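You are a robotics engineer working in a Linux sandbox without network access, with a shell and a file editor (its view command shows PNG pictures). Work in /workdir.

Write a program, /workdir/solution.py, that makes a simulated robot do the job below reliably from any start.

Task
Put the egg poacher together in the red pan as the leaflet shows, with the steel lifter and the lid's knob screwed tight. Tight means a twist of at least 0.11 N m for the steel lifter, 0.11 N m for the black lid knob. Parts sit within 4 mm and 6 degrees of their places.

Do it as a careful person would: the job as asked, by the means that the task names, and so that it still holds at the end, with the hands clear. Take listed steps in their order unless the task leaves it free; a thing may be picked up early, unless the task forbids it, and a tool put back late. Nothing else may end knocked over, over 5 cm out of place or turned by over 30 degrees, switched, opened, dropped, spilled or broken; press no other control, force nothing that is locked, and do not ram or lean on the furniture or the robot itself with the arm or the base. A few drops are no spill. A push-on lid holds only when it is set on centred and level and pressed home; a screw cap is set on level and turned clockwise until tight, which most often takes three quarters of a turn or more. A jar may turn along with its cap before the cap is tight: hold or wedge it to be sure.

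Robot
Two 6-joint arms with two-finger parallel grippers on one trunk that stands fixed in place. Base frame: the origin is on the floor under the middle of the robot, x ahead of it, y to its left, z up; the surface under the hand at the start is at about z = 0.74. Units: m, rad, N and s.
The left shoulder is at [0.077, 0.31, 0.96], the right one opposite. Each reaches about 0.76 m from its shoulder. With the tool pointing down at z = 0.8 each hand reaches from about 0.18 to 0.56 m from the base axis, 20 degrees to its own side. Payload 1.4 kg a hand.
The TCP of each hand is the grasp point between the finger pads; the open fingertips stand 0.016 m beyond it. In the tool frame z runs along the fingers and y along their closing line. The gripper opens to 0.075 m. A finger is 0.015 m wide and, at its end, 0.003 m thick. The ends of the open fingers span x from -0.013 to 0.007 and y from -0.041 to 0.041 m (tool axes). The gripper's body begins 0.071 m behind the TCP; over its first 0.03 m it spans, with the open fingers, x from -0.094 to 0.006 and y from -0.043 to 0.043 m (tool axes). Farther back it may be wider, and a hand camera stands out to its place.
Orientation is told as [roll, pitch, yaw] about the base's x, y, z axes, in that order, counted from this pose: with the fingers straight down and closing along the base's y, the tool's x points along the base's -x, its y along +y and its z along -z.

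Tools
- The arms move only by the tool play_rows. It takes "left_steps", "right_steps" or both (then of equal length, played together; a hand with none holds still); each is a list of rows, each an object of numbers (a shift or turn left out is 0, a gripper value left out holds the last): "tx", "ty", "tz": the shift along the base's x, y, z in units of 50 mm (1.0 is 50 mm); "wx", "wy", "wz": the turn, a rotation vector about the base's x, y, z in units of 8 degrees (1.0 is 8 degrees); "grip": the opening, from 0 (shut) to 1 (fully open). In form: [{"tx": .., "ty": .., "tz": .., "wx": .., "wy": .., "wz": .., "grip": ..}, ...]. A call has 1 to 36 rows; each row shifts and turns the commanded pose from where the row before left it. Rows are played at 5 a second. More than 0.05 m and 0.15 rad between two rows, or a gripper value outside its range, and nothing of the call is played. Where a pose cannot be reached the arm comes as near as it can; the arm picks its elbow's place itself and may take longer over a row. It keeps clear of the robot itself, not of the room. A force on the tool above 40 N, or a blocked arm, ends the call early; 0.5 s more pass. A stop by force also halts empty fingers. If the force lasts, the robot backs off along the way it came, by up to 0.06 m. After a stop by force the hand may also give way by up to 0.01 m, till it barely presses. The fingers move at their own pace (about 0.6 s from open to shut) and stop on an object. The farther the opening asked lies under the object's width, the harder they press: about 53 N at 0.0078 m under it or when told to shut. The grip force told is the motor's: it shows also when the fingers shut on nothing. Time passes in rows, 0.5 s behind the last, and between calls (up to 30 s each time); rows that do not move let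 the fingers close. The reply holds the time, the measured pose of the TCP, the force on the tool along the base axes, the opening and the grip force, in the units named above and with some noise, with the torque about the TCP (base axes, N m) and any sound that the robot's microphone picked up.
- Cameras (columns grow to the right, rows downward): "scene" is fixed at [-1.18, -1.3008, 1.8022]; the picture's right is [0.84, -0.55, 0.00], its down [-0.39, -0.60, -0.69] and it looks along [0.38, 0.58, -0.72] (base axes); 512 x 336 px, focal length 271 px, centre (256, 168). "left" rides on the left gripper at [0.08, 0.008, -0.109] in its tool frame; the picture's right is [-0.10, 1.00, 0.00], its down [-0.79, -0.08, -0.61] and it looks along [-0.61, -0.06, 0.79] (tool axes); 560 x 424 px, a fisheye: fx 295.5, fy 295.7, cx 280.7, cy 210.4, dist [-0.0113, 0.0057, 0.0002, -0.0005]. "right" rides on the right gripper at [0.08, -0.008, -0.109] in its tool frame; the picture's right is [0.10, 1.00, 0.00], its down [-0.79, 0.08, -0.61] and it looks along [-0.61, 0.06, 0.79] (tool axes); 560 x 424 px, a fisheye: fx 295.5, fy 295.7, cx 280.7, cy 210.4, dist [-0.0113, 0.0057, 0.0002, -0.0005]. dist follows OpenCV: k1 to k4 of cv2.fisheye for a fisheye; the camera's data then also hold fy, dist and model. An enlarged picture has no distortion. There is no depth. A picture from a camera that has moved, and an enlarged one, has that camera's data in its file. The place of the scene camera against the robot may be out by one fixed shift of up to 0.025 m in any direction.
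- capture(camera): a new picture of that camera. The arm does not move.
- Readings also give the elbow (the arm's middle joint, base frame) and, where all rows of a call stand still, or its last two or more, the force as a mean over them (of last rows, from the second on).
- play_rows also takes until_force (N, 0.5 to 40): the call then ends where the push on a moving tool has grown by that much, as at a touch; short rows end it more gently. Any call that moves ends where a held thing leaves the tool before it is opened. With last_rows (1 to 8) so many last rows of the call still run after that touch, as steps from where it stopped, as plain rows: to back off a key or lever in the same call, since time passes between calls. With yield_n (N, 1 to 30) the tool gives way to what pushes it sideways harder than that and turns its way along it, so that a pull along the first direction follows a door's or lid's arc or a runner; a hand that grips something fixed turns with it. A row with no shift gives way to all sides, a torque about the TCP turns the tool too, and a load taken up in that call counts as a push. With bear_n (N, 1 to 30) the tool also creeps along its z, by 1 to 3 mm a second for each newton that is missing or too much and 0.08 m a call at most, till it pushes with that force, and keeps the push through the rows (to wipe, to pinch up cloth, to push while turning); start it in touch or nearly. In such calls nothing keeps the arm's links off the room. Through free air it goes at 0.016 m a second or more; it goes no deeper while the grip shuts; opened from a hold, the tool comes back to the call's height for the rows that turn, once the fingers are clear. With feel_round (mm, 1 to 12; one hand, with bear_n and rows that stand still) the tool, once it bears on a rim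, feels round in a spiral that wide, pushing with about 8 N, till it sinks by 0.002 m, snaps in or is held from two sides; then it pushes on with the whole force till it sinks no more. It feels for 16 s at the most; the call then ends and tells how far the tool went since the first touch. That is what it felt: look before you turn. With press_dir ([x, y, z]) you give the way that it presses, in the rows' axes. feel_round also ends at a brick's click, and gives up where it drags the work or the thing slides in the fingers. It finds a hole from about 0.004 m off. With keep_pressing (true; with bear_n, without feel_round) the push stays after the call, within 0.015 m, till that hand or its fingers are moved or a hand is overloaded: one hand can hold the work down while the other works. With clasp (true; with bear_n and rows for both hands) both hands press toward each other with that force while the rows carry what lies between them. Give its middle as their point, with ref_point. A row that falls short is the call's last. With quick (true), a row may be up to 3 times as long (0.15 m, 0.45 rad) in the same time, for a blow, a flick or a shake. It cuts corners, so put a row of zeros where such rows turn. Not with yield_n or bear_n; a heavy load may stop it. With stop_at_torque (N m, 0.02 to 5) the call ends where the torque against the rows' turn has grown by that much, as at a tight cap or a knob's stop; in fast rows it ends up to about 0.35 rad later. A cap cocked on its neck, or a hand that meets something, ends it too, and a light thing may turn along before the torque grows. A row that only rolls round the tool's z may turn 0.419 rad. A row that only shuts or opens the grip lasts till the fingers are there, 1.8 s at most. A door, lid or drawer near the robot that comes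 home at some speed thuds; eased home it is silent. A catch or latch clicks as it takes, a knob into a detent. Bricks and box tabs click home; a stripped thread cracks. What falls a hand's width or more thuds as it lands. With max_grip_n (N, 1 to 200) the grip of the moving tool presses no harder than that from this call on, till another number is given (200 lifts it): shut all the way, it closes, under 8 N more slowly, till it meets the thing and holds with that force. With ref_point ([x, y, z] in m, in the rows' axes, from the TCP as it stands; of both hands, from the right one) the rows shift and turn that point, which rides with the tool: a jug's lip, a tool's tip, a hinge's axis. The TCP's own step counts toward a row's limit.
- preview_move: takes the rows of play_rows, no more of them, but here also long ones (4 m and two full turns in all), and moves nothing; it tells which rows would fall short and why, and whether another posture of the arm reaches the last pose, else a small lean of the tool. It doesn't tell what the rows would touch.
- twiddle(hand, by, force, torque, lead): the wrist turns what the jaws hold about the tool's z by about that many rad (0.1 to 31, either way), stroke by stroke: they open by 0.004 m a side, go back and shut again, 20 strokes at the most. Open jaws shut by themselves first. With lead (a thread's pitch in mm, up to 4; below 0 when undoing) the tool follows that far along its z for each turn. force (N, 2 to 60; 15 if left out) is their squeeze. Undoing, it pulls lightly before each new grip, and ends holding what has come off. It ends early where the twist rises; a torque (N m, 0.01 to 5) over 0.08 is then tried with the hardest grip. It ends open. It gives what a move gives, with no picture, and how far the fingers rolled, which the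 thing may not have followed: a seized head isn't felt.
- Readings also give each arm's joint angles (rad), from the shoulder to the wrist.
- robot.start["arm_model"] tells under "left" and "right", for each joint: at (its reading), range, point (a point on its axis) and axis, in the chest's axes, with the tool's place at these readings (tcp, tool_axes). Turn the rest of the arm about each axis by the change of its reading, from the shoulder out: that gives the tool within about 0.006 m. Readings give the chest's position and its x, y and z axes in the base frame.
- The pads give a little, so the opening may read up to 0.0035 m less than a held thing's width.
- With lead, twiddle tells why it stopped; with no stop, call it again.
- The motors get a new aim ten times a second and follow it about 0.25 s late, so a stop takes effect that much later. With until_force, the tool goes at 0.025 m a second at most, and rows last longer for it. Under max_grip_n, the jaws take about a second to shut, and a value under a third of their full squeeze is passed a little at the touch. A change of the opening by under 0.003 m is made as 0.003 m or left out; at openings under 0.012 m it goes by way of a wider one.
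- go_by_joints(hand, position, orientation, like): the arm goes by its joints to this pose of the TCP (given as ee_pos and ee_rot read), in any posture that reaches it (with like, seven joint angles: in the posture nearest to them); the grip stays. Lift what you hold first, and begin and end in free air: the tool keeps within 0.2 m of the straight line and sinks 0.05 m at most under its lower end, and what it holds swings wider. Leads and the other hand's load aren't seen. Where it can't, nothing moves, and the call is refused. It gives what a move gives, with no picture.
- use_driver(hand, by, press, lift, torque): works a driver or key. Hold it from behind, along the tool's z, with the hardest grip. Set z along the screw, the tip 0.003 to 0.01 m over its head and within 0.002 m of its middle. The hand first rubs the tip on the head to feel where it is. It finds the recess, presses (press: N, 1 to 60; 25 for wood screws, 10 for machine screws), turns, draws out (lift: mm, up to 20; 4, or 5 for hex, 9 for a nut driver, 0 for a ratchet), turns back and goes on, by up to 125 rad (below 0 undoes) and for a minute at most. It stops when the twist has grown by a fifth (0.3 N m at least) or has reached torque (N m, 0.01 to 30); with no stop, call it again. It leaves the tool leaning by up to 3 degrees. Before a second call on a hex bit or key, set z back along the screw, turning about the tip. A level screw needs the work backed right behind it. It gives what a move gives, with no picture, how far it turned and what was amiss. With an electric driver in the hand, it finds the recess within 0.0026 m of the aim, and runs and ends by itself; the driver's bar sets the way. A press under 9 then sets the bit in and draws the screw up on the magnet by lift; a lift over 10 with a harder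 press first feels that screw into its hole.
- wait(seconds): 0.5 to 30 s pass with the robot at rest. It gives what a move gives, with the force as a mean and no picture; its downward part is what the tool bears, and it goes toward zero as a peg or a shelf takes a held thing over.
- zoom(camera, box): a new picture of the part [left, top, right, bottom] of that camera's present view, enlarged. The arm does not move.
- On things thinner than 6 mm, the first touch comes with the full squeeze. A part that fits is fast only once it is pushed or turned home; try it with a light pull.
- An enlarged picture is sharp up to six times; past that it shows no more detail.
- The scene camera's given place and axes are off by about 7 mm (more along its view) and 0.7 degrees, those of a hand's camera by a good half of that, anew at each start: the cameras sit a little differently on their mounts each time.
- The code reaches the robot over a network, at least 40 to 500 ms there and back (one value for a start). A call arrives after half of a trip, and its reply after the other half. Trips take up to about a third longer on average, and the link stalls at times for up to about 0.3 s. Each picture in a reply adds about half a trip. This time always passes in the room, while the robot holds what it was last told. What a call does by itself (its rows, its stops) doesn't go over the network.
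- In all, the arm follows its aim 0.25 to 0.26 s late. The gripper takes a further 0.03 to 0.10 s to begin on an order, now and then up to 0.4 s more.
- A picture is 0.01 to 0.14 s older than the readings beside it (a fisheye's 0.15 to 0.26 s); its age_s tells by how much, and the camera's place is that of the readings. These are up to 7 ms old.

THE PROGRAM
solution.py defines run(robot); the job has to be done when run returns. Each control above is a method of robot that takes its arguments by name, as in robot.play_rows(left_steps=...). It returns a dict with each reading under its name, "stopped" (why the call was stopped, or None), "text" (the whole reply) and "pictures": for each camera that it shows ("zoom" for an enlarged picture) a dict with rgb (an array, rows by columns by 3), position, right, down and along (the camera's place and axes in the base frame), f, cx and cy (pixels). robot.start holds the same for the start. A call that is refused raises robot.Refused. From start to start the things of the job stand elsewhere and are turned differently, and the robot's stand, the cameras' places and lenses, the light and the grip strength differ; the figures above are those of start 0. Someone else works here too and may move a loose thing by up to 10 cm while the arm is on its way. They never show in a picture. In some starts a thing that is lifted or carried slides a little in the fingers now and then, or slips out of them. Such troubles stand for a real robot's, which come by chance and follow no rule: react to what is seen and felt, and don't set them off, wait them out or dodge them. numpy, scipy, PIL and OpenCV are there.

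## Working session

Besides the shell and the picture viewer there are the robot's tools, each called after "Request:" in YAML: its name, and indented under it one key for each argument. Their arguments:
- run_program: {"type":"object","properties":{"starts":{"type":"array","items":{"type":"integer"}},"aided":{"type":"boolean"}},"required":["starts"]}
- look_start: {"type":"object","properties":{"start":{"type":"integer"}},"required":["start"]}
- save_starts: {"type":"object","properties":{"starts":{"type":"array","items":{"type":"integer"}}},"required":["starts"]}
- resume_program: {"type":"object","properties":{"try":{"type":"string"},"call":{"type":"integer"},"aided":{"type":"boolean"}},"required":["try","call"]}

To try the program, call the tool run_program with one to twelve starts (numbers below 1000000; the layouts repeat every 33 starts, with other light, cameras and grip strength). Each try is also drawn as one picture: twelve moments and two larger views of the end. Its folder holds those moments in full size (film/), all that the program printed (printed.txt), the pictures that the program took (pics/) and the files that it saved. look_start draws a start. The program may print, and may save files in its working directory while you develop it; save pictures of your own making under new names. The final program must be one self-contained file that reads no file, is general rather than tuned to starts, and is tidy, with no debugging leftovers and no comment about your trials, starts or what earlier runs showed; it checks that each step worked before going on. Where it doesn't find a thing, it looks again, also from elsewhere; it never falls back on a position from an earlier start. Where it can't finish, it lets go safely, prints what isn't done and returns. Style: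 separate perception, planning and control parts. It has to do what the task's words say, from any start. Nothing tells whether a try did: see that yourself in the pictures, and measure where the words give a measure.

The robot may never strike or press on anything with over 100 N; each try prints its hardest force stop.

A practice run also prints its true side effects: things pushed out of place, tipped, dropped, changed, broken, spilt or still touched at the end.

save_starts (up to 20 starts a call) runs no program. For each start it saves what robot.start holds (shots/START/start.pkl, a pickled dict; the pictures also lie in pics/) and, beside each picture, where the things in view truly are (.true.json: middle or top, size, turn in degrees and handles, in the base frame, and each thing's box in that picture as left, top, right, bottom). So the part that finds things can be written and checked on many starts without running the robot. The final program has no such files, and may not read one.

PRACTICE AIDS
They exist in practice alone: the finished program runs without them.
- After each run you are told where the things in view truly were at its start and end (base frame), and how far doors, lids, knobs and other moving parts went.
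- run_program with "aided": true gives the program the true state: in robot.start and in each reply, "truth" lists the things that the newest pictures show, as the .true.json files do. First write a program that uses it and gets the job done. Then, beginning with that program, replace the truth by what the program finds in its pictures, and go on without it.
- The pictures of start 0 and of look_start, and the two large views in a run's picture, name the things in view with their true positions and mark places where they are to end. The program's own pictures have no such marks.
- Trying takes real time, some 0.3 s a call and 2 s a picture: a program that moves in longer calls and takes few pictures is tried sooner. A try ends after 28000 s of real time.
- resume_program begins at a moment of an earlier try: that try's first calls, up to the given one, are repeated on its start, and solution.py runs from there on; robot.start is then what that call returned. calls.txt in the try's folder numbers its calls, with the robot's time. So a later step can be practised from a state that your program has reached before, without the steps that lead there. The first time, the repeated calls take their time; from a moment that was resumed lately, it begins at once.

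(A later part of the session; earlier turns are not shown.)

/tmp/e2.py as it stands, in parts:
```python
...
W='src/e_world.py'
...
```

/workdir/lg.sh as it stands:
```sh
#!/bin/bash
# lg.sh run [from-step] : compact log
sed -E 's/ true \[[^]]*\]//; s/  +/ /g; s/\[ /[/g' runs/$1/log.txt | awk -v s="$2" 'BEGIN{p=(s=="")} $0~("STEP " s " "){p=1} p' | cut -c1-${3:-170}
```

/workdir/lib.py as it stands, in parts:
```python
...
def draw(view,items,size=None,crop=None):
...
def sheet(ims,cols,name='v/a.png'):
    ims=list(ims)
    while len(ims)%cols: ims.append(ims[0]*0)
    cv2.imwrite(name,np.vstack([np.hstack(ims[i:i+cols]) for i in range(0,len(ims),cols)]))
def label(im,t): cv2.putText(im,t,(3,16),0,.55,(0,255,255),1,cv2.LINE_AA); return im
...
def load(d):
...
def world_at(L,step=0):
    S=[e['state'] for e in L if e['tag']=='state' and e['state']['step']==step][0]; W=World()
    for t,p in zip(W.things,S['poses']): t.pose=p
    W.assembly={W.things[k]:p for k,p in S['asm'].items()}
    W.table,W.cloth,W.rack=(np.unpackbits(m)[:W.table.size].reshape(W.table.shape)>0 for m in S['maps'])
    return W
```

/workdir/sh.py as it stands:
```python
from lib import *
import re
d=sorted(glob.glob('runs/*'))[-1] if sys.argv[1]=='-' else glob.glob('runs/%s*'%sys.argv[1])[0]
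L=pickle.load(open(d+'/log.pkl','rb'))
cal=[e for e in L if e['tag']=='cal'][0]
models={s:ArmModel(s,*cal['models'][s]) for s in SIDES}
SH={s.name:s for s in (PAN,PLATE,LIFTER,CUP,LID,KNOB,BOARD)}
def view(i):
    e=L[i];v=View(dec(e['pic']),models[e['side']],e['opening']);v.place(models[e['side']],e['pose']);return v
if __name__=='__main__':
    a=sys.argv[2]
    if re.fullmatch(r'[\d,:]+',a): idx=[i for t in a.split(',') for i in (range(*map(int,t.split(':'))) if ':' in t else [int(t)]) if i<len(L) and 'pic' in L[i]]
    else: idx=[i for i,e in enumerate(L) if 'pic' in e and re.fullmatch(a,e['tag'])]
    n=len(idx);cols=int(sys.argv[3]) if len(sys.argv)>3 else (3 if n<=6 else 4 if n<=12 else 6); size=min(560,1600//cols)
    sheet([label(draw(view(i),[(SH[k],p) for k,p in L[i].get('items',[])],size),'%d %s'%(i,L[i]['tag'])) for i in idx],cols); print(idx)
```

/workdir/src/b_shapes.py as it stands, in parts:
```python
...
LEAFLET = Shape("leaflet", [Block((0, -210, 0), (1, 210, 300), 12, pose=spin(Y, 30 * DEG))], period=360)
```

View /workdir/v/a.png

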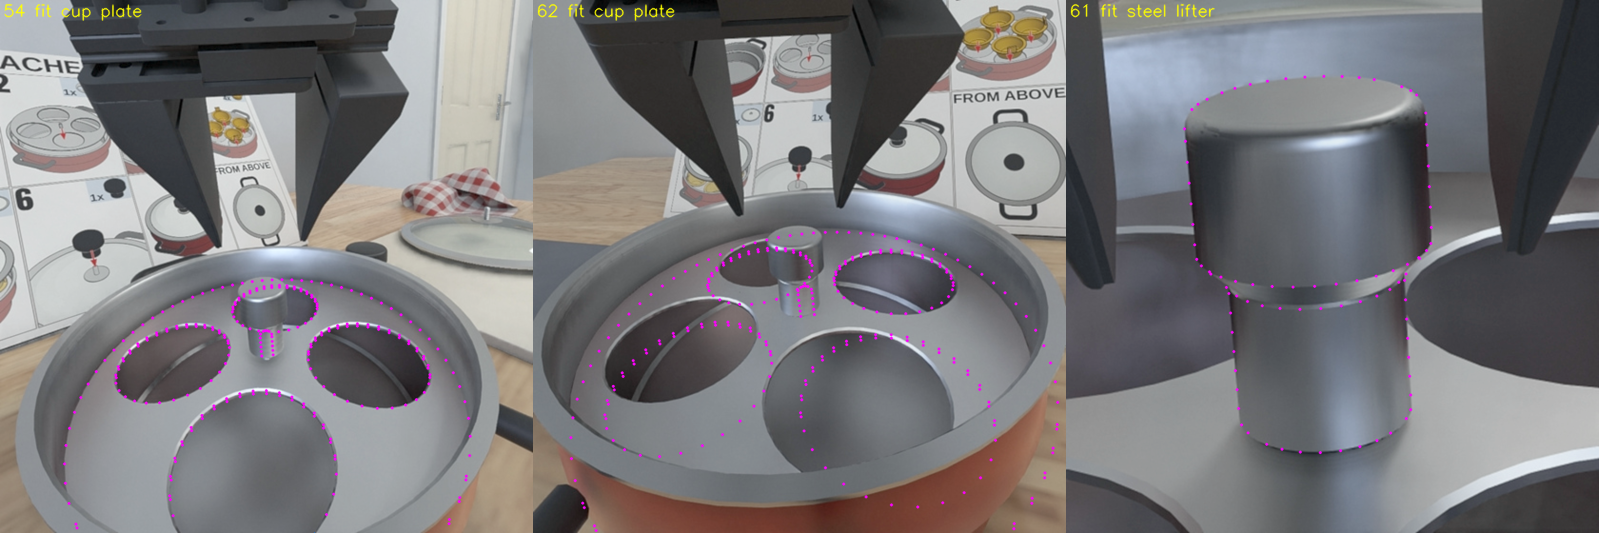

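Request:
run_program:
  starts: [1,2,3,4,5,6,7,8,9,10,11,12]
  aided: true

```text
start 1: the program ran to its end; ended at 2649 s after 1059 calls; force stops 0; side effects: none; picture: runs/028_start1/film.png
truly, at the start (base frame, m): red poacher pan middle [0.534, 0.09, 0.774], turned -90.0 degrees; cup plate middle [0.515, 0.417, 0.767], turned -85.0 degrees; poaching cup middle [0.538, 0.263, 0.773], turned -88.0 degrees; poaching cup middle [0.36, 0.286, 0.773], turned 102.0 degrees; poaching cup middle [0.333, -0.075, 0.773], turned -5.0 degrees; poaching cup middle [0.479, -0.072, 0.773], turned 168.0 degrees; glass lid middle [0.537, -0.24, 0.773], turned -87.0 degrees; steel lifter middle [0.381, 0.087, 0.752], turned -75.0 degrees; black lid knob middle [0.605, -0.067, 0.767], turned 160.0 degrees; cream draining board middle [0.488, -0.196, 0.745], turned -87.0 degrees; grey draining board middle [0.471, 0.365, 0.749], turned -85.0 degrees
truly, at the end (base frame, m): red poacher pan middle [0.535, 0.091, 0.774], turned -90.0 degrees; cup plate middle [0.533, 0.091, 0.788], turned -89.0 degrees; poaching cup middle [0.499, 0.056, 0.778], turned -134.0 degrees; poaching cup middle [0.498, 0.125, 0.778], turned 135.0 degrees; poaching cup middle [0.569, 0.127, 0.778], turned 48.0 degrees; poaching cup middle [0.569, 0.056, 0.778], turned -44.0 degrees; glass lid middle [0.533, 0.092, 0.824], turned -68.0 degrees; steel lifter middle [0.533, 0.091, 0.799], turned 45.0 degrees; black lid knob middle [0.533, 0.092, 0.848], turned -170.0 degrees; grey draining board middle [0.471, 0.365, 0.749], turned -85.0 degrees; cream draining board middle [0.488, -0.196, 0.745], turned -87.0 degrees

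start 2: the program ran to its end; ended at 2843 s after 1145 calls; force stops 0; side effects: none; picture: runs/028_start2/film.png
truly, at the start (base frame, m): red poacher pan middle [0.515, -0.001, 0.774], turned -86.0 degrees; cup plate middle [0.51, 0.35, 0.767], turned -89.0 degrees; poaching cup middle [0.455, 0.163, 0.773], turned 112.0 degrees; poaching cup middle [0.329, 0.262, 0.773], turned -76.0 degrees; poaching cup middle [0.325, -0.086, 0.763], turned 86.0 degrees; poaching cup middle [0.389, -0.231, 0.773], turned -6.0 degrees; glass lid middle [0.535, -0.351, 0.773], turned -90.0 degrees; steel lifter middle [0.555, 0.235, 0.762], turned -12.0 degrees; black lid knob middle [0.573, -0.163, 0.767], turned 87.0 degrees; grey draining board middle [0.463, 0.302, 0.749], turned -89.0 degrees; cream draining board middle [0.489, -0.305, 0.745], turned -90.0 degrees
truly, at the end (base frame, m): red poacher pan middle [0.521, -0.011, 0.774], turned -84.0 degrees; cup plate middle [0.52, -0.01, 0.788], turned -85.0 degrees; poaching cup middle [0.487, -0.049, 0.778], turned -131.0 degrees; poaching cup middle [0.557, -0.042, 0.778], turned -40.0 degrees; poaching cup middle [0.481, 0.022, 0.778], turned 141.0 degrees; poaching cup middle [0.551, 0.029, 0.778], turned 51.0 degrees; glass lid middle [0.52, -0.01, 0.824], turned -49.0 degrees; steel lifter middle [0.52, -0.01, 0.799], turned 130.0 degrees; black lid knob middle [0.52, -0.01, 0.848], turned 71.0 degrees; grey draining board middle [0.463, 0.302, 0.749], turned -89.0 degrees; cream draining board middle [0.489, -0.305, 0.745], turned -90.0 degrees

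start 3: the program ran to its end; ended at 2408 s after 907 calls; force stops 0; side effects: none; picture: runs/028_start3/film.png
truly, at the start (base frame, m): red poacher pan middle [0.534, 0.04, 0.774], turned -90.0 degrees; cup plate middle [0.522, 0.37, 0.767], turned -90.0 degrees; poaching cup middle [0.366, 0.198, 0.773], turned -111.0 degrees; poaching cup middle [0.472, 0.227, 0.773], turned 18.0 degrees; poaching cup middle [0.479, -0.113, 0.773], turned 15.0 degrees; poaching cup middle [0.351, -0.201, 0.773], turned 104.0 degrees; glass lid middle [0.535, -0.301, 0.773], turned -90.0 degrees; steel lifter middle [0.355, -0.028, 0.752], turned 8.0 degrees; black lid knob middle [0.594, -0.143, 0.767], turned -90.0 degrees; cream draining board middle [0.489, -0.255, 0.745], turned -90.0 degrees; grey draining board middle [0.474, 0.322, 0.749], turned -90.0 degrees
truly, at the end (base frame, m): red poacher pan middle [0.541, 0.031, 0.774], turned -89.0 degrees; cup plate middle [0.54, 0.032, 0.788], turned -91.0 degrees; poaching cup middle [0.505, 0.068, 0.778], turned 132.0 degrees; poaching cup middle [0.574, -0.004, 0.778], turned -44.0 degrees; poaching cup middle [0.576, 0.067, 0.778], turned 46.0 degrees; poaching cup middle [0.503, -0.002, 0.778], turned -135.0 degrees; glass lid middle [0.541, 0.032, 0.824], turned -56.0 degrees; steel lifter middle [0.54, 0.032, 0.799], turned 122.0 degrees; black lid knob middle [0.541, 0.032, 0.848], turned -72.0 degrees; grey draining board middle [0.474, 0.322, 0.749], turned -90.0 degrees; cream draining board middle [0.489, -0.255, 0.745], turned -90.0 degrees

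start 4: the program ran to its end; ended at 1917 s after 839 calls; force stops 0; side effects: none; picture: runs/028_start4/film.png
truly, at the start (base frame, m): red poacher pan middle [0.473, 0.036, 0.774], turned -88.0 degrees; cup plate middle [0.483, 0.36, 0.767], turned -89.0 degrees; poaching cup middle [0.337, 0.297, 0.773], turned -29.0 degrees; poaching cup middle [0.273, 0.047, 0.763], turned 134.0 degrees; poaching cup middle [0.371, -0.139, 0.773], turned 91.0 degrees; poaching cup middle [0.276, -0.093, 0.767], turned 111.0 degrees; glass lid middle [0.49, -0.289, 0.773], turned -90.0 degrees; steel lifter middle [0.495, 0.17, 0.762], turned 93.0 degrees; black lid knob middle [0.459, -0.114, 0.767], turned 162.0 degrees; cream draining board middle [0.444, -0.243, 0.745], turned -90.0 degrees; grey draining board middle [0.436, 0.311, 0.749], turned -89.0 degrees
truly, at the end (base frame, m): red poacher pan middle [0.472, 0.037, 0.774], turned -88.0 degrees; cup plate middle [0.472, 0.036, 0.788], turned -88.0 degrees; poaching cup middle [0.509, 0.001, 0.778], turned -44.0 degrees; poaching cup middle [0.436, 0.071, 0.778], turned 136.0 degrees; poaching cup middle [0.507, 0.073, 0.778], turned 48.0 degrees; poaching cup middle [0.438, -0.001, 0.778], turned -133.0 degrees; glass lid middle [0.471, 0.038, 0.824], turned -62.0 degrees; steel lifter middle [0.472, 0.036, 0.799], turned 28.0 degrees; black lid knob middle [0.471, 0.038, 0.848], turned 167.0 degrees; grey draining board middle [0.436, 0.311, 0.749], turned -89.0 degrees; cream draining board middle [0.444, -0.243, 0.745], turned -90.0 degrees; napkin middle [0.627, -0.52, 0.763], its own corners [[0.633, -0.535, 0.741], [0.69, -0.601, 0.745], [0.702, -0.529, 0.771], [0.507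, -0.433, 0.743]], 23% lying open

start 5: the program ran to its end; ended at 2147 s after 778 calls; force stops 0; side effects: none; picture: runs/028_start5/film.png
truly, at the start (base frame, m): red poacher pan middle [0.527, 0.094, 0.774], turned -88.0 degrees; cup plate middle [0.522, 0.452, 0.767], turned -90.0 degrees; poaching cup middle [0.349, 0.266, 0.773], turned 145.0 degrees; poaching cup middle [0.476, 0.274, 0.773], turned 168.0 degrees; poaching cup middle [0.628, -0.19, 0.769], turned -41.0 degrees; poaching cup middle [0.329, 0.007, 0.763], turned 5.0 degrees; glass lid middle [0.378, -0.271, 0.773], turned -105.0 degrees; steel lifter middle [0.34, 0.091, 0.752], turned -70.0 degrees; black lid knob middle [0.394, -0.098, 0.767], turned -90.0 degrees; cream draining board middle [0.464, -0.184, 0.745], turned -94.0 degrees; grey draining board middle [0.473, 0.404, 0.749], turned -90.0 degrees
truly, at the end (base frame, m): red poacher pan middle [0.531, 0.088, 0.774], turned -87.0 degrees; cup plate middle [0.53, 0.089, 0.788], turned -88.0 degrees; poaching cup middle [0.492, 0.123, 0.778], turned 138.0 degrees; poaching cup middle [0.496, 0.052, 0.778], turned -133.0 degrees; poaching cup middle [0.564, 0.127, 0.778], turned 47.0 degrees; poaching cup middle [0.566, 0.055, 0.778], turned -42.0 degrees; glass lid middle [0.529, 0.089, 0.824], turned -27.0 degrees; steel lifter middle [0.53, 0.089, 0.799], turned 53.0 degrees; black lid knob middle [0.529, 0.089, 0.848], turned -72.0 degrees; grey draining board middle [0.473, 0.404, 0.749], turned -90.0 degrees; cream draining board middle [0.464, -0.184, 0.745], turned -94.0 degrees

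start 6: the program did not end by itself; ended at 72 s after 42 calls; force stops 0; side effects: none; picture: runs/028_start6/film.png
truly, at the start (base frame, m): red poacher pan middle [0.475, 0.157, 0.774], turned -93.0 degrees; cup plate middle [0.459, 0.48, 0.767], turned -88.0 degrees; poaching cup middle [0.266, 0.241, 0.763], turned -164.0 degrees; poaching cup middle [0.273, 0.368, 0.773], turned 21.0 degrees; poaching cup middle [0.324, -0.014, 0.773], turned -127.0 degrees; poaching cup middle [0.295, -0.191, 0.773], turned 65.0 degrees; glass lid middle [0.517, -0.201, 0.773], turned -94.0 degrees; steel lifter middle [0.472, 0.368, 0.762], turned -172.0 degrees; black lid knob middle [0.529, 0.052, 0.757], turned -46.0 degrees; cream draining board middle [0.439, -0.155, 0.745], turned -90.0 degrees; grey draining board middle [0.412, 0.431, 0.749], turned -88.0 degrees
truly, at the end (base frame, m): red poacher pan middle [0.475, 0.157, 0.774], turned -93.0 degrees; cup plate middle [0.459, 0.48, 0.767], turned -88.0 degrees; poaching cup middle [0.266, 0.241, 0.763], turned -164.0 degrees; poaching cup middle [0.273, 0.368, 0.773], turned 21.0 degrees; poaching cup middle [0.324, -0.014, 0.773], turned -127.0 degrees; poaching cup middle [0.295, -0.191, 0.773], turned 65.0 degrees; glass lid middle [0.517, -0.201, 0.773], turned -94.0 degrees; steel lifter middle [0.472, 0.368, 0.762], turned -172.0 degrees; black lid knob middle [0.529, 0.052, 0.757], turned -46.0 degrees; grey draining board middle [0.412, 0.431, 0.749], turned -88.0 degrees; cream draining board middle [0.439, -0.155, 0.745], turned -90.0 degrees; napkin middle [0.627, -0.42, 0.763], its own corners [[0.633, -0.435, 0.741], [0.69, -0.501, 0.745], [0.702, -0.429, 0.771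], [0.507, -0.333, 0.743]], 23% lying open

start 7: the program ran to its end; ended at 855 s after 359 calls; force stops 0; side effects: none; picture: runs/028_start7/film.png
truly, at the start (base frame, m): red poacher pan middle [0.534, 0.14, 0.774], turned -90.0 degrees; cup plate middle [0.521, 0.503, 0.767], turned -96.0 degrees; poaching cup middle [0.347, 0.13, 0.763], turned -108.0 degrees; poaching cup middle [0.528, 0.311, 0.773], turned -77.0 degrees; poaching cup middle [0.319, -0.039, 0.768], turned 77.0 degrees; poaching cup middle [0.316, -0.211, 0.767], turned 165.0 degrees; glass lid middle [0.535, -0.201, 0.773], turned -90.0 degrees; steel lifter middle [0.315, 0.347, 0.762], turned 156.0 degrees; black lid knob middle [0.358, 0.041, 0.757], turned 176.0 degrees; cream draining board middle [0.489, -0.155, 0.745], turned -90.0 degrees; grey draining board middle [0.468, 0.461, 0.749], turned -96.0 degrees
truly, at the end (base frame, m): red poacher pan middle [0.534, 0.14, 0.774], turned -90.0 degrees; cup plate middle [0.533, 0.139, 0.788], turned -90.0 degrees; poaching cup middle [0.347, 0.13, 0.763], turned -108.0 degrees; poaching cup middle [0.528, 0.311, 0.773], turned -77.0 degrees; poaching cup middle [0.319, -0.039, 0.768], turned 77.0 degrees; poaching cup middle [0.316, -0.211, 0.767], turned 165.0 degrees; glass lid middle [0.535, -0.201, 0.773], turned -90.0 degrees; steel lifter middle [0.341, 0.347, 0.762], turned -19.0 degrees; black lid knob middle [0.358, 0.041, 0.757], turned 176.0 degrees; grey draining board middle [0.468, 0.461, 0.749], turned -96.0 degrees; cream draining board middle [0.489, -0.155, 0.745], turned -90.0 degrees

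start 8: the program did not end by itself; ended at 74 s after 42 calls; force stops 0; side effects: none; picture: runs/028_start8/film.png
truly, at the start (base frame, m): red poacher pan middle [0.484, 0.09, 0.774], turned -90.0 degrees; cup plate middle [0.473, 0.453, 0.767], turned -91.0 degrees; poaching cup middle [0.303, 0.293, 0.773], turned -3.0 degrees; poaching cup middle [0.251, 0.399, 0.767], turned 86.0 degrees; poaching cup middle [0.27, 0.025, 0.763], turned 35.0 degrees; poaching cup middle [0.272, -0.106, 0.768], turned -74.0 degrees; glass lid middle [0.485, -0.251, 0.773], turned -90.0 degrees; steel lifter middle [0.427, 0.214, 0.752], turned 84.0 degrees; black lid knob middle [0.569, -0.099, 0.767], turned -152.0 degrees; cream draining board middle [0.439, -0.205, 0.745], turned -90.0 degrees; grey draining board middle [0.424, 0.406, 0.749], turned -91.0 degrees
truly, at the end (base frame, m): red poacher pan middle [0.484, 0.09, 0.774], turned -90.0 degrees; cup plate middle [0.473, 0.453, 0.767], turned -91.0 degrees; poaching cup middle [0.303, 0.293, 0.773], turned -3.0 degrees; poaching cup middle [0.251, 0.399, 0.767], turned 86.0 degrees; poaching cup middle [0.27, 0.025, 0.763], turned 35.0 degrees; poaching cup middle [0.272, -0.106, 0.768], turned -74.0 degrees; glass lid middle [0.485, -0.251, 0.773], turned -90.0 degrees; steel lifter middle [0.427, 0.214, 0.752], turned 84.0 degrees; black lid knob middle [0.569, -0.099, 0.767], turned -152.0 degrees; grey draining board middle [0.424, 0.406, 0.749], turned -91.0 degrees; cream draining board middle [0.439, -0.205, 0.745], turned -90.0 degrees; napkin middle [0.626, -0.47, 0.763], its own corners [[0.633, -0.485, 0.741], [0.689, -0.551, 0.745], [0.702, -0.479, 0.771], [0.507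, -0.383, 0.743]], 23% lying open

start 9: the program ran to its end; ended at 2412 s after 1067 calls; force stops 0; side effects: none; picture: runs/028_start9/film.png
truly, at the start (base frame, m): red poacher pan middle [0.434, 0.04, 0.774], turned -90.0 degrees; cup plate middle [0.43, 0.394, 0.767], turned -89.0 degrees; poaching cup middle [0.24, -0.035, 0.763], turned -25.0 degrees; poaching cup middle [0.22, 0.277, 0.769], turned 149.0 degrees; poaching cup middle [0.21, -0.14, 0.763], turned -99.0 degrees; poaching cup middle [0.281, -0.24, 0.773], turned 0.0 degrees; glass lid middle [0.435, -0.301, 0.773], turned -90.0 degrees; steel lifter middle [0.501, 0.178, 0.751], turned -14.0 degrees; black lid knob middle [0.46, -0.151, 0.767], turned 167.0 degrees; cream draining board middle [0.389, -0.255, 0.745], turned -90.0 degrees; grey draining board middle [0.383, 0.345, 0.749], turned -89.0 degrees; napkin middle [0.576, -0.52, 0.763], its own corners [[0.583, -0.535, 0.741], [0.639, -0.601, 0.745], [0.652, -0.529, 0.771], [0.457, -0.433, 0.743]], 23% lying open
truly, at the end (base frame, m): red poacher pan middle [0.434, 0.04, 0.774], turned -90.0 degrees; cup plate middle [0.436, 0.04, 0.788], turned -91.0 degrees; poaching cup middle [0.4, 0.005, 0.778], turned -136.0 degrees; poaching cup middle [0.471, 0.075, 0.778], turned 45.0 degrees; poaching cup middle [0.4, 0.076, 0.778], turned 134.0 degrees; poaching cup middle [0.471, 0.005, 0.778], turned -160.0 degrees; glass lid middle [0.434, 0.039, 0.824], turned -49.0 degrees; steel lifter middle [0.436, 0.04, 0.799], turned -30.0 degrees; black lid knob middle [0.434, 0.039, 0.848], turned -176.0 degrees; grey draining board middle [0.383, 0.345, 0.749], turned -89.0 degrees; cream draining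 board middle [0.389, -0.255, 0.745], turned -90.0 degrees; napkin middle [0.576, -0.52, 0.763], its own corners [[0.583, -0.535, 0.741], [0.639, -0.601, 0.745], [0.652, -0.529, 0.771], [0.457, -0.433, 0.743]], 23% lying open

start 10: the program ran to its end; ended at 2137 s after 901 calls; force stops 0; side effects: none; picture: runs/028_start10/film.png
truly, at the start (base frame, m): red poacher pan middle [0.534, 0.14, 0.774], turned -90.0 degrees; cup plate middle [0.53, 0.484, 0.767], turned -93.0 degrees; poaching cup middle [0.41, 0.308, 0.773], turned -36.0 degrees; poaching cup middle [0.303, 0.327, 0.768], turned -168.0 degrees; poaching cup middle [0.325, 0.029, 0.763], turned -38.0 degrees; poaching cup middle [0.481, -0.017, 0.773], turned 62.0 degrees; glass lid middle [0.535, -0.183, 0.773], turned -91.0 degrees; steel lifter middle [0.514, 0.35, 0.762], turned -133.0 degrees; black lid knob middle [0.562, 0.004, 0.767], turned 173.0 degrees; cream draining board middle [0.49, -0.136, 0.745], turned -91.0 degrees; grey draining board middle [0.48, 0.439, 0.749], turned -93.0 degrees
truly, at the end (base frame, m): red poacher pan middle [0.535, 0.139, 0.774], turned -90.0 degrees; cup plate middle [0.534, 0.14, 0.788], turned -84.0 degrees; poaching cup middle [0.503, 0.101, 0.778], turned -130.0 degrees; poaching cup middle [0.565, 0.179, 0.778], turned 53.0 degrees; poaching cup middle [0.574, 0.109, 0.778], turned -41.0 degrees; poaching cup middle [0.494, 0.172, 0.778], turned 143.0 degrees; glass lid middle [0.534, 0.14, 0.824], turned -70.0 degrees; steel lifter middle [0.534, 0.14, 0.799], turned 77.0 degrees; black lid knob middle [0.534, 0.14, 0.848], turned 129.0 degrees; grey draining board middle [0.48, 0.439, 0.749], turned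 -93.0 degrees; cream draining board middle [0.49, -0.136, 0.745], turned -91.0 degrees

start 11: the program ran to its end; ended at 1641 s after 640 calls; force stops 0; side effects: none; picture: runs/028_start11/film.png
truly, at the start (base frame, m): red poacher pan middle [0.534, 0.14, 0.774], turned -90.0 degrees; cup plate middle [0.51, 0.503, 0.767], turned -90.0 degrees; poaching cup middle [0.398, 0.325, 0.773], turned 135.0 degrees; poaching cup middle [0.339, 0.191, 0.763], turned 154.0 degrees; poaching cup middle [0.317, 0.073, 0.763], turned 143.0 degrees; poaching cup middle [0.351, -0.074, 0.773], turned 104.0 degrees; glass lid middle [0.642, -0.186, 0.773], turned 3.0 degrees; steel lifter middle [0.526, 0.356, 0.762], turned -147.0 degrees; black lid knob middle [0.454, -0.213, 0.767], turned -172.0 degrees; cream draining board middle [0.494, -0.157, 0.745], turned -90.0 degrees; grey draining board middle [0.462, 0.455, 0.749], turned -90.0 degrees
truly, at the end (base frame, m): red poacher pan middle [0.535, 0.144, 0.774], turned -90.0 degrees; cup plate middle [0.536, 0.145, 0.788], turned -90.0 degrees; poaching cup middle [0.398, 0.325, 0.773], turned 135.0 degrees; poaching cup middle [0.339, 0.191, 0.763], turned 154.0 degrees; poaching cup middle [0.317, 0.073, 0.763], turned 143.0 degrees; poaching cup middle [0.351, -0.074, 0.773], turned 104.0 degrees; glass lid middle [0.642, -0.186, 0.773], turned 3.0 degrees; steel lifter middle [0.536, 0.145, 0.799], turned 102.0 degrees; black lid knob middle [0.454, -0.213, 0.767], turned -172.0 degrees; grey draining board middle [0.462, 0.455, 0.749], turned -90.0 degrees

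start 12: the program ran to its end; ended at 2398 s after 1010 calls; force stops 0; side effects: none; picture: runs/028_start12/film.png
truly, at the start (base frame, m): red poacher pan middle [0.534, 0.04, 0.774], turned -90.0 degrees; cup plate middle [0.531, 0.384, 0.767], turned -91.0 degrees; poaching cup middle [0.366, 0.222, 0.773], turned -91.0 degrees; poaching cup middle [0.339, 0.045, 0.763], turned 45.0 degrees; poaching cup middle [0.558, -0.115, 0.773], turned 111.0 degrees; poaching cup middle [0.377, -0.329, 0.773], turned 87.0 degrees; glass lid middle [0.535, -0.301, 0.773], turned -90.0 degrees; steel lifter middle [0.493, 0.218, 0.762], turned -93.0 degrees; black lid knob middle [0.317, -0.122, 0.757], turned -4.0 degrees; cream draining board middle [0.489, -0.255, 0.745], turned -90.0 degrees; grey draining board middle [0.482, 0.336, 0.749], turned -91.0 degrees
truly, at the end (base frame, m): red poacher pan middle [0.535, 0.041, 0.774], turned -90.0 degrees; cup plate middle [0.536, 0.041, 0.788], turned -90.0 degrees; poaching cup middle [0.572, 0.005, 0.778], turned -45.0 degrees; poaching cup middle [0.501, 0.077, 0.778], turned 134.0 degrees; poaching cup middle [0.572, 0.077, 0.778], turned 48.0 degrees; poaching cup middle [0.5, 0.006, 0.778], turned -135.0 degrees; glass lid middle [0.534, 0.042, 0.824], turned -55.0 degrees; steel lifter middle [0.536, 0.041, 0.799], turned 51.0 degrees; black lid knob middle [0.534, 0.042, 0.848], turned 7.0 degrees; grey draining board middle [0.482, 0.336, 0.749], turned -91.0 degrees; cream draining board middle [0.489, -0.255, 0.745], turned -90.0 degrees
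```

```bash
cd /workdir; for s in 6 8; do echo == $s; cat runs/028_start$s/printed.txt | tail -5; ls -la runs/028_start$s | head -12; tail -3 runs/028_start$s/log.txt; tail -2 runs/028_start$s/calls.txt; done; for s in 1 2 3 4 5 7 9 10 11 12; do echo == $s; grep -E "looking again|GAVE|DONE|STOPPED|TEXT|Error|Traceback" runs/028_start$s/log.txt | cut -c1-170; done
```

```text
== 6
total 3372
drwxr-xr-x  4 agent agent    4096 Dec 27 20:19 .
drwxr-xr-x 55 agent agent    4096 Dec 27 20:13 ..
-rw-r--r--  1 agent agent     786 Jan  1  1970 calls.txt
drwxr-xr-x  2 agent agent    4096 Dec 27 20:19 film
-rw-r--r--  1 agent agent 1375068 Jan  1  1970 film.png
-rw-r--r--  1 agent agent 1949425 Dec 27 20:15 log.pkl
-rw-r--r--  1 agent agent     152 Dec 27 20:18 log.txt
drwxr-xr-x  2 agent agent    4096 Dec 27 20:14 pics
-rw-r--r--  1 agent agent       0 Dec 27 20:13 printed.txt
-rw-r--r--  1 agent agent  100561 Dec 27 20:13 solution.py
  search pan s0.93 [0.478, 0.144, 0.772] y176 t0
  search leaflet s1.07 [0.721, 0.127, 0.875] y-5 t0
  search board s0.99 [0.434, -0.166, 0.743] y-2 t0
41 69.4 s capture
42 71.9 s play_rows
== 8
total 1536
drwxr-xr-x  4 agent agent    4096 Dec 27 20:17 .
drwxr-xr-x 55 agent agent    4096 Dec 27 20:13 ..
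-rw-r--r--  1 agent agent     787 Jan  1  1970 calls.txt
drwxr-xr-x  2 agent agent    4096 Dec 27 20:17 film
-rw-r--r--  1 agent agent 1448817 Jan  1  1970 film.png
-rw-r--r--  1 agent agent       0 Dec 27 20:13 log.txt
drwxr-xr-x  2 agent agent    4096 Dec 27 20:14 pics
-rw-r--r--  1 agent agent       0 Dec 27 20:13 printed.txt
-rw-r--r--  1 agent agent  100561 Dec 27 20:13 solution.py
41 71.4 s capture
42 74.0 s play_rows
== 1
[66 156s] STOPPED stopped in row 5 (left hand): the held thing left the tool; the commanded pose is now the measured one
stopped in row 5 (left hand): the held thing left the tool; the commanded pose is now the measured one; looking again
[1059 2649s] DONE cpu 426
== 2
the fingers missed the cup; looking again
[1145 2842s] DONE cpu 434
== 3
the cup isn't where it was expected; looking again
[907 2407s] DONE cpu 433
== 4
[839 1917s] DONE cpu 362
== 5
[778 2147s] DONE cpu 380
== 7
[107 224s] STOPPED stopped in row 18 (left hand): the held thing left the tool; the commanded pose is now the measured one
stopped in row 18 (left hand): the held thing left the tool; the commanded pose is now the measured one; looking again
the steel lifter isn't to be seen; looking again
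the steel lifter isn't to be seen; looking again
the steel lifter isn't to be seen; looking again
the steel lifter isn't to be seen; looking again
[359 854s] GAVE UP there were too many mishaps
== 9
[1067 2412s] DONE cpu 431
== 10
[901 2137s] DONE cpu 410
== 11
the cup isn't to be seen; looking again
the cup isn't to be seen; looking again
the cup isn't to be seen; looking again
the cup isn't to be seen; looking again
the cup isn't to be seen; looking again
[640 1641s] GAVE UP there were too many mishaps
== 12
the cup isn't where it was seen; looking again
the cup isn't to be seen; looking again
[1010 2398s] DONE cpu 440
```

```bash
cd /workdir; ./lg.sh 028_start7 1 | head -40; echo; ./lg.sh 028_start11 | grep -v "stroke\|approached\|watch" | awk 'NR<22 || /STEP 3/{p=1} NR==22{p=0} p' | head -60
```

```text
[91 157s] STEP 1 set the steel lifter on its stud cpu 95
[91 157s] PICK steel lifter [0.322, 0.346, 0.761] y-23 t93 cost 24.5
 #33 fit steel lifter s0.76 moved [-0.2 0.1 0.2 0. 0.1 -0. ] y-22.7 t91.4 y75 t91 err [5.6 -1.5 -0.7]
 #35 refind steel lifter s0.76 [0.322, 0.348, 0.761] y-23 t91 y75 t91 err [5.6 -1.5 -0.7]
 #36 fit steel lifter s0.82 moved [0.3 -0.4 -0.5 -0.1 -0.2 -0.1] y-23.0 t91.6 y75 t91 err [5.9 -1.8 -1.3]
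 approached [-0.5 0.1 -0.9 0. 0.4 -0.1] F [-0.6 -0.5 -0.6]
 #37 held steel lifter s0.81 moved [-0.3 -2.4 -0.4 0.1 -0.1 -4.4] y-29.2 t91.7 y65 t91 err [6.3 -1.3 -1.6]
 picked left grip0 pitch -45 w 0.0225 F [-0.8 0. -1.1] q [0.56 0.05 2.73 -0.02 0.73 1.05]
 placing stop [0.364, 0.37, 0.75] tilt 0 q [-0.28 0.78 2.02 0.7 -0.72 1.29]
[107 224s] STOPPED stopped in row 18 (left hand): the held thing left the tool; the commanded pose is now the measured one
stopped in row 18 (left hand): the held thing left the tool; the commanded pose is now the measured one; looking again
 refit pan 5 0.76
 refit glass lid 5 0.64
 refit cup 5 0.71
 refit cup 5 0.73
 refit cup 5 0.71
 refit cup 5 0.69
 refit lid knob 5 0.77
 search steel lifter s0.63 [0.33, 0.339, 0.761] y-92 t77
 #61 refind steel lifter s0.38 [0.33, 0.339, 0.761] y-92 t77 y-19 t81 err [-10.6 -7.6 -0.6]
 #63 refind steel lifter s0.33 [0.645, -0.321, 0.748] y16 t91 y-19 t81 err [304. -667.7 -14.5]
 #65 refind steel lifter s0.26 [0.457, 0.476, 0.763] y0 t12 y-19 t81 err [115.6 128.6 1. ]
 #67 refind steel lifter s0.27 [0.466, 0.55, 0.758] y-0 t1 y-19 t81 err [124.6 202.7 -3.8]
 #69 refind steel lifter s0.34 [0.305, 0.388, 0.75] y-137 t90 y-19 t81 err [-36.3 41.5 -12.3]
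the steel lifter isn't to be seen; looking again
 refit pan 5 0.7
 refit glass lid 5 0.59
 refit cup 5 0.69
 refit cup 5 0.74
 refit cup 5 0.68
 refit cup 5 0.66
 refit lid knob 5 0.71
 search glass lid s0.79 [0.538, -0.202, 0.773] y0 t0
 search steel lifter s0.63 [0.352, 0.328, 0.767] y-90 t76
 #93 refind steel lifter s0.30 [0.352, 0.328, 0.767] y-90 t76 y-19 t81 err [10.7 -18.7 4.6]
 #95 refind steel lifter s0.26 [0.617, -0.293, 0.748] y177 t85 y-19 t81 err [276.4 -639.9 -14.4]
 #97 refind steel lifter s0.20 [0.727, -0.445, 0.756] y-0 t11 y-19 t81 err [386.5 -791.8 -5.6]
 #99 refind steel lifter s0.31 [0.466, 0.551, 0.759] y0 t6 y-19 t81 err [125.1 203.9 -2.6]
 #101 refind steel lifter s0.30 [0.458, 0.48, 0.762] y-1 t14 y-19 t81 err [116.7 133.2 -0.5]
the steel lifter isn't to be seen; looking again

 search pan s0.96 [0.533, 0.156, 0.774] y2 t0
 search leaflet s0.64 [0.369, -0.097, 0.874] y2 t1
 search board s0.98 [0.449, 0.467, 0.745] y2 t0
 search board s0.65 [0.597, -0.14, 0.741] y1 t1
 search cup plate s1.03 [0.495, 0.516, 0.768] y2 t1
 search glass lid s0.86 [0.652, -0.163, 0.771] y-0 t0
 search cup s1.01 [0.337, 0.198, 0.762] y157 t1
 search cup s1.02 [0.391, 0.335, 0.773] y137 t1
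 search cup s0.00 None
 search cup s0.00 None
 search lid knob s0.67 [0.693, 0.019, 0.769] y-0 t69
 search steel lifter s0.85 [0.516, 0.37, 0.763] y33 t92
 #23 refind lid knob s0.33 [0.693, 0.019, 0.769] y-0 t69 y-172 t0 err [238.7 232.1 2.3]
 #25 refind lid knob s0.31 [0.519, 0.366, 0.759] y-178 t103 y-172 t0 err [65.3 579.3 -7.7]
 #27 refind lid knob s0.33 [0.789, 0.171, 0.762] y132 t73 y-172 t0 err [335.2 383.9 -5. ]
[51 100s] STEP 0 put the cup plate into the pan cpu 82
[51 100s] PICK cup plate [0.495, 0.516, 0.768] y2 t1 cost 0.4
 #29 fit cup plate s0.87 moved [-0. -0. 0. 0. 0. -0.] y2.3 t0.5 y-90 t0 err [-14.4 14.9 -0.4]
 #31 refind cup plate s0.87 [0.496, 0.518, 0.767] y2 t1 y-90 t0 err [-14.4 14.9 -0.4]
 #32 fit cup plate s0.83 moved [-0.5 0.5 -0.1 -0. 0. 0.1] y2.4 t0.5 y-90 t0 err [-14.9 15.4 -0.5]
 #33 held cup plate s0.81 moved [0.6 0.3 0.5 0.1 0.1 -0.1] y2.1 t0.2 y-90 t0 err [-14.9 13.6 0.2]
[442 972s] STEP 3 square the cup plate in the pan cpu 115
 #68 fit cup plate s0.75 moved [0.3 -0.3 -0.5 -0.1 -0.3 0.1] y2.7 t0.3 y-90 t0 err [0.1 15.5 -1. ]
 #69 fit steel lifter s0.85 moved [0.3 0.1 1. 0.4 0. 0. ] y2.7 t0.4 y102 t0 err [0.4 15.5 -0.4]
 #70 fit pan s0.68 moved [-0.9 -0.4 0.7 0.4 -0.3 0.4] y2.3 t0.5 y-90 t0 err [0.4 16. -0.5]
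 #71 fit cup plate s0.85 moved [0.5 0.2 -1. -0. -0.2 -0.5] y2.7 t0.2 y-90 t0 err [0.1 15.4 -1.2]
[446 981s] STEP 4 put in cup 1 cpu 119
the cup isn't to be seen; looking again
 refit pan 5 0.65
 refit glass lid 5 0.75
 refit cup 5 0.62
 refit cup 5 0.67
 search cup s0.00 None
 search cup s0.00 None
 search lid knob s0.67 [0.702, 0.015, 0.769] y0 t14
 #96 refind lid knob s0.37 [0.702, 0.015, 0.769] y0 t14 y-172 t0 err [247.7 227.6 1.5]
 #98 refind lid knob s0.36 [0.755, 0.17, 0.77] y-158 t93 y-172 t0 err [301.4 383.3 2.9]
 #100 refind lid knob s0.00 [0.747, -0.0, 0.756] y-180 t177 
 #101 fit lid knob s0.41 moved [-0.9 0.9 -6.2 0. 0.8 -3.7] y-18.2 t89.6 y-172 t0 err [-182.7 560.3 -6.6]
 #103 refind lid knob s0.48 [0.271, 0.347, 0.76] y-18 t90 y-172 t0 err [-182.7 560.3 -6.6]
 #105 refind lid knob s0.00 [0.767, -0.021, 0.757] y-144 t68 y-172 t0 err [312.7 191.8 -9.7]
the cup isn't to be seen; looking again
 refit pan 5 0.63
 refit glass lid 5 0.71
 refit cup 5 0.63
 refit cup 5 0.71
 search cup s0.00 None
 search cup s0.00 None
 search lid knob s0.93 [0.468, -0.201, 0.764] y-76 t55
the cup isn't to be seen; looking again
 refit pan 5 0.69
 refit glass lid 5 0.69
 refit cup 5 0.63
 refit cup 5 0.67
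 refit lid knob 2 0.68
 search cup s0.00 None
 search cup s0.00 None
the cup isn't to be seen; looking again
 refit pan 5 0.64
 refit glass lid 5 0.72
```

```bash
cd /workdir; ./lg.sh 028_start9 7 | grep -v "stroke\|approached\|watch" | awk '/STEP 8/{exit} 1' | tail -32; echo; ./lg.sh 028_start10 3 | grep -E "STEP|plate|pan|MISFIT" | head -40
```

```text
[768 1816s] STEP 7 put in cup 4 cpu 364
[768 1816s] PICK cup [0.219, 0.277, 0.769] y149 t25 cost 34.9
 #126 fit cup s0.86 moved [-0. -0. -0. 0. 0. -0.] y149.1 t23.5 y149 t24 err [-1.1 0.7 0.2]
 #128 refind cup s0.86 [0.219, 0.278, 0.769] y149 t24 y149 t24 err [-1.1 0.7 0.2]
 #129 fit cup s0.84 moved [0.5 -0.4 -0.2 0. 0. -0.4] y148.6 t23.5 y149 t24 err [-0.6 0.4 -0. ]
 #130 held cup s0.76 moved [0.7 1.5 -0.5 1. -0.8 -0. ] y148.1 t24.5 y149 t25 err [0.1 -0.3 0.1]
 picked left grip1 pitch -36 w 0.0634 F [-0.6 -0.2 0. ] q [-0.19 0.2 2.38 0.77 -0.03 -0.04]
 placing stop [0.316, 0.254, 0.75] tilt 0 q [0.06 0.9 1.62 1.2 0.29 -0.33]
 #131 held cup s0.71 moved [-0.3 1.5 -0.2 1.3 0.1 -0.6] y-172.7 t1.5 y-172 t1 err [0.1 0.2 -1. ]
 down -0.6 [-1.6 0.8 -0.5 0.3 0.1 -0.2] F [-1.1 -0.1 0.6]
[810 1920s] PICK cup [0.316, 0.254, 0.773] y-172 t0 cost 5.0
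 #132 fit cup s0.82 moved [-0. -0. 0. -0. 0. -0.] y-171.8 t0.1 y-171 t0 err [-0.2 -0.3 -0.1]
 #134 refind cup s0.82 [0.314, 0.254, 0.773] y-172 t0 y-171 t0 err [-0.2 -0.3 -0.1]
 #135 fit cup s0.85 moved [-0.4 -0.1 0.1 0. 0. 0.3] y-171.5 t0.2 y-171 t0 err [-0.6 -0.4 0.1]
 #136 held cup s0.80 moved [0.5 1.1 -0.3 0.3 0.1 -0.4] y-171.8 t0.5 y-171 t0 err [-0. 0.5 -0. ]
 picked left grip0 pitch -5 w 0.0151 F [-1. 0.2 0. ] q [-0.13 0.27 2.17 0.79 0.05 -0.26]
 placing goal [0.471, 0.074, 0.755] tilt 0 q [-0.56 0.88 1.29 0.96 -0.05 1.81]
 #137 held cup s0.79 moved [-1.4 0.3 -0.2 0.3 -0.1 0. ] y45.0 t0.1 y46 t0 err [-1.2 -2.2 -0.1]
 #138 fit cup plate s0.74 moved [-0.4 -0. 0.9 0.7 0.1 -0.7] y-0.8 t0.7 y-91 t0 err [0.1 -1.8 0.9]
 down -0.8 [-0.5 0.7 -0.5 -0.1 0.2 0.2] F [-0.5 1.1 1. ]
 #139 fit cup plate s0.80 moved [0.4 0.8 0.4 0.1 -0.5 0.9] y0.2 t0.5 y-91 t0 err [0.5 -0.9 1.3]
 #140 fit cup s0.84 moved [-0.4 -0.2 -0.5 -0. -0.1 0.5] y44.8 t0.1 y45 t0 err [-0.4 -1.9 -0.2]
 MISFIT cup [-0.3 -1.6 -0.9 0. -0.1 -0.4]

[338 797s] STEP 3 square the cup plate in the pan cpu 120
 #59 fit cup plate s0.76 moved [-0.9 -0.3 -0.6 -0.1 -0.7 0.1] y1.5 t0.7 y-87 t0 err [-0.6 -8.5 1. ]
 #61 fit pan s0.73 moved [-0.1 -0.1 0.1 0. 0.9 3.5] y4.5 t0.9 y-90 t0 err [-0.1 -7.4 0.9]
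 #62 fit cup plate s0.84 moved [0. -0.1 -0.3 -0. -0.2 -3.4] y1.6 t0.2 y-87 t0 err [-0.6 -8.5 0.8]
 #64 fit cup plate s0.71 moved [1.6 1.4 0.3 0. -0.6 -0. ] y4.5 t0.6 y-85 t0 err [-0.1 -7.9 1. ]
 #66 fit pan s0.73 moved [-0.5 -1.5 0.2 0.1 -0.1 -1.3] y3.2 t0.1 y-90 t0 err [0.5 -7.4 1. ]
 #67 fit cup plate s0.79 moved [0. 1.4 -0.3 -0.1 -0. 1.3] y4.5 t0.1 y-85 t0 err [-0.4 -7.9 1. ]
[362 837s] STEP 4 put in cup 1 cpu 128
 watch pan 0.77
 #75 fit cup plate s0.76 moved [-0.3 -0.7 0.9 0.1 0.6 -0.2] y4.2 t0.6 y-85 t0 err [-0.6 -8.6 1.9]
 #76 fit cup plate s0.82 moved [-0.1 -1.8 0.2 0.5 0.4 0.3] y4.5 t0.7 y-85 t0 err [-0.7 -10.4 2.1]
 MISFIT cup [0.6 1. -0.2 -0. 0. -2.2]
[424 1007s] STEP 5 put in cup 2 cpu 207
 #85 fit cup plate s0.69 moved [-1. 1.1 0.3 0.3 -0.1 2.4] y6.9 t0.3 y-85 t0 err [-1.8 -9.3 2.4]
 #86 fit cup plate s0.75 moved [-0.7 0.4 -1. 0.6 -0.5 0. ] y7.0 t0.8 y-84 t0 err [-0.6 -7.9 1.4]
 MISFIT cup [1.3 -0.3 0.1 0.3 -0.3 -0.8]
[473 1154s] STEP 6 put in cup 3 cpu 268
 watch pan 0.69
 #95 fit cup plate s0.78 moved [-0.8 -1.3 0.2 -0.1 0.2 -1.7] y5.3 t0.2 y-84 t0 err [-1.3 -9.1 1.6]
 #96 fit cup plate s0.81 moved [0.3 1. 0.3 0.2 -0.1 0.5] y5.8 t0.2 y-84 t0 err [-1.1 -8.1 1.9]
 MISFIT cup [-0.3 -0.5 -0.5 -0.3 -0.2 -1.8]
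[527 1301s] STEP 7 put in cup 4 cpu 315
 watch pan 0.83
 watch pan 0.68
 watch pan 0.79
 watch pan 0.75
 #117 fit cup plate s0.79 moved [1.9 -0.1 -1.6 0.1 -0.3 0.3] y6.0 t0.3 y-84 t0 err [0.7 -8.2 0.3]
 #118 fit cup plate s0.84 moved [-0.1 -0.7 0.3 -0. -0.4 -0.2] y5.8 t0.4 y-84 t0 err [0.6 -8.9 0.6]
 MISFIT cup [-0. 0.5 -0. -0.1 -0.3 1.1]
[679 1687s] STEP 8 put the lid on cpu 386
 #127 fit pan s0.72 moved [-0.2 2.2 1.2 0.1 -0.3 1.8] y5.1 t0.3 y-90 t0 err [-0.7 -5.8 1.6]
 #128 fit pan s0.55 LOOSE 0.37 moved [2.2 0.9 -2.4 -0.4 -1.1 -17.1] y-12.1 t1.2 y-90 t0 err [0.1 -5.5 -0.8]
 MISFIT glass lid [-1.8 -0.8 2.3 -0.2 0.1 0. ]
[740 1800s] STEP 9 set the knob on its stud cpu 396
 MISFIT lid knob [0.1 -0.1 0.4 0.1 0.3 0. ]
[800 1923s] STEP 10 screw the knob tight cpu 407
 MISFIT lid knob [-0.1 -0. 0.5 0. 0.1 -0. ]
```

```bash
cd /workdir; python3 sh.py 028_start7 60,61,92,93 4; cp v/a.png v/b.png; python3 - <<'EOF'
from lib import *
V,models,L=load('runs/028_start11'); W=world_at(L,0)
sheet([label(draw(V[i],[(LEAFLET,W.leaflet.pose)],400),str(i)) for i in (1,2,4,8,11,12,14,18)],4)
a=cv2.imread('/workdir/v/b.png');b=cv2.imread('/workdir/v/a.png');cv2.imwrite('/workdir/v/a.png',np.vstack([a,b]))
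EOF
```

```text
[60, 61, 92, 93]
```

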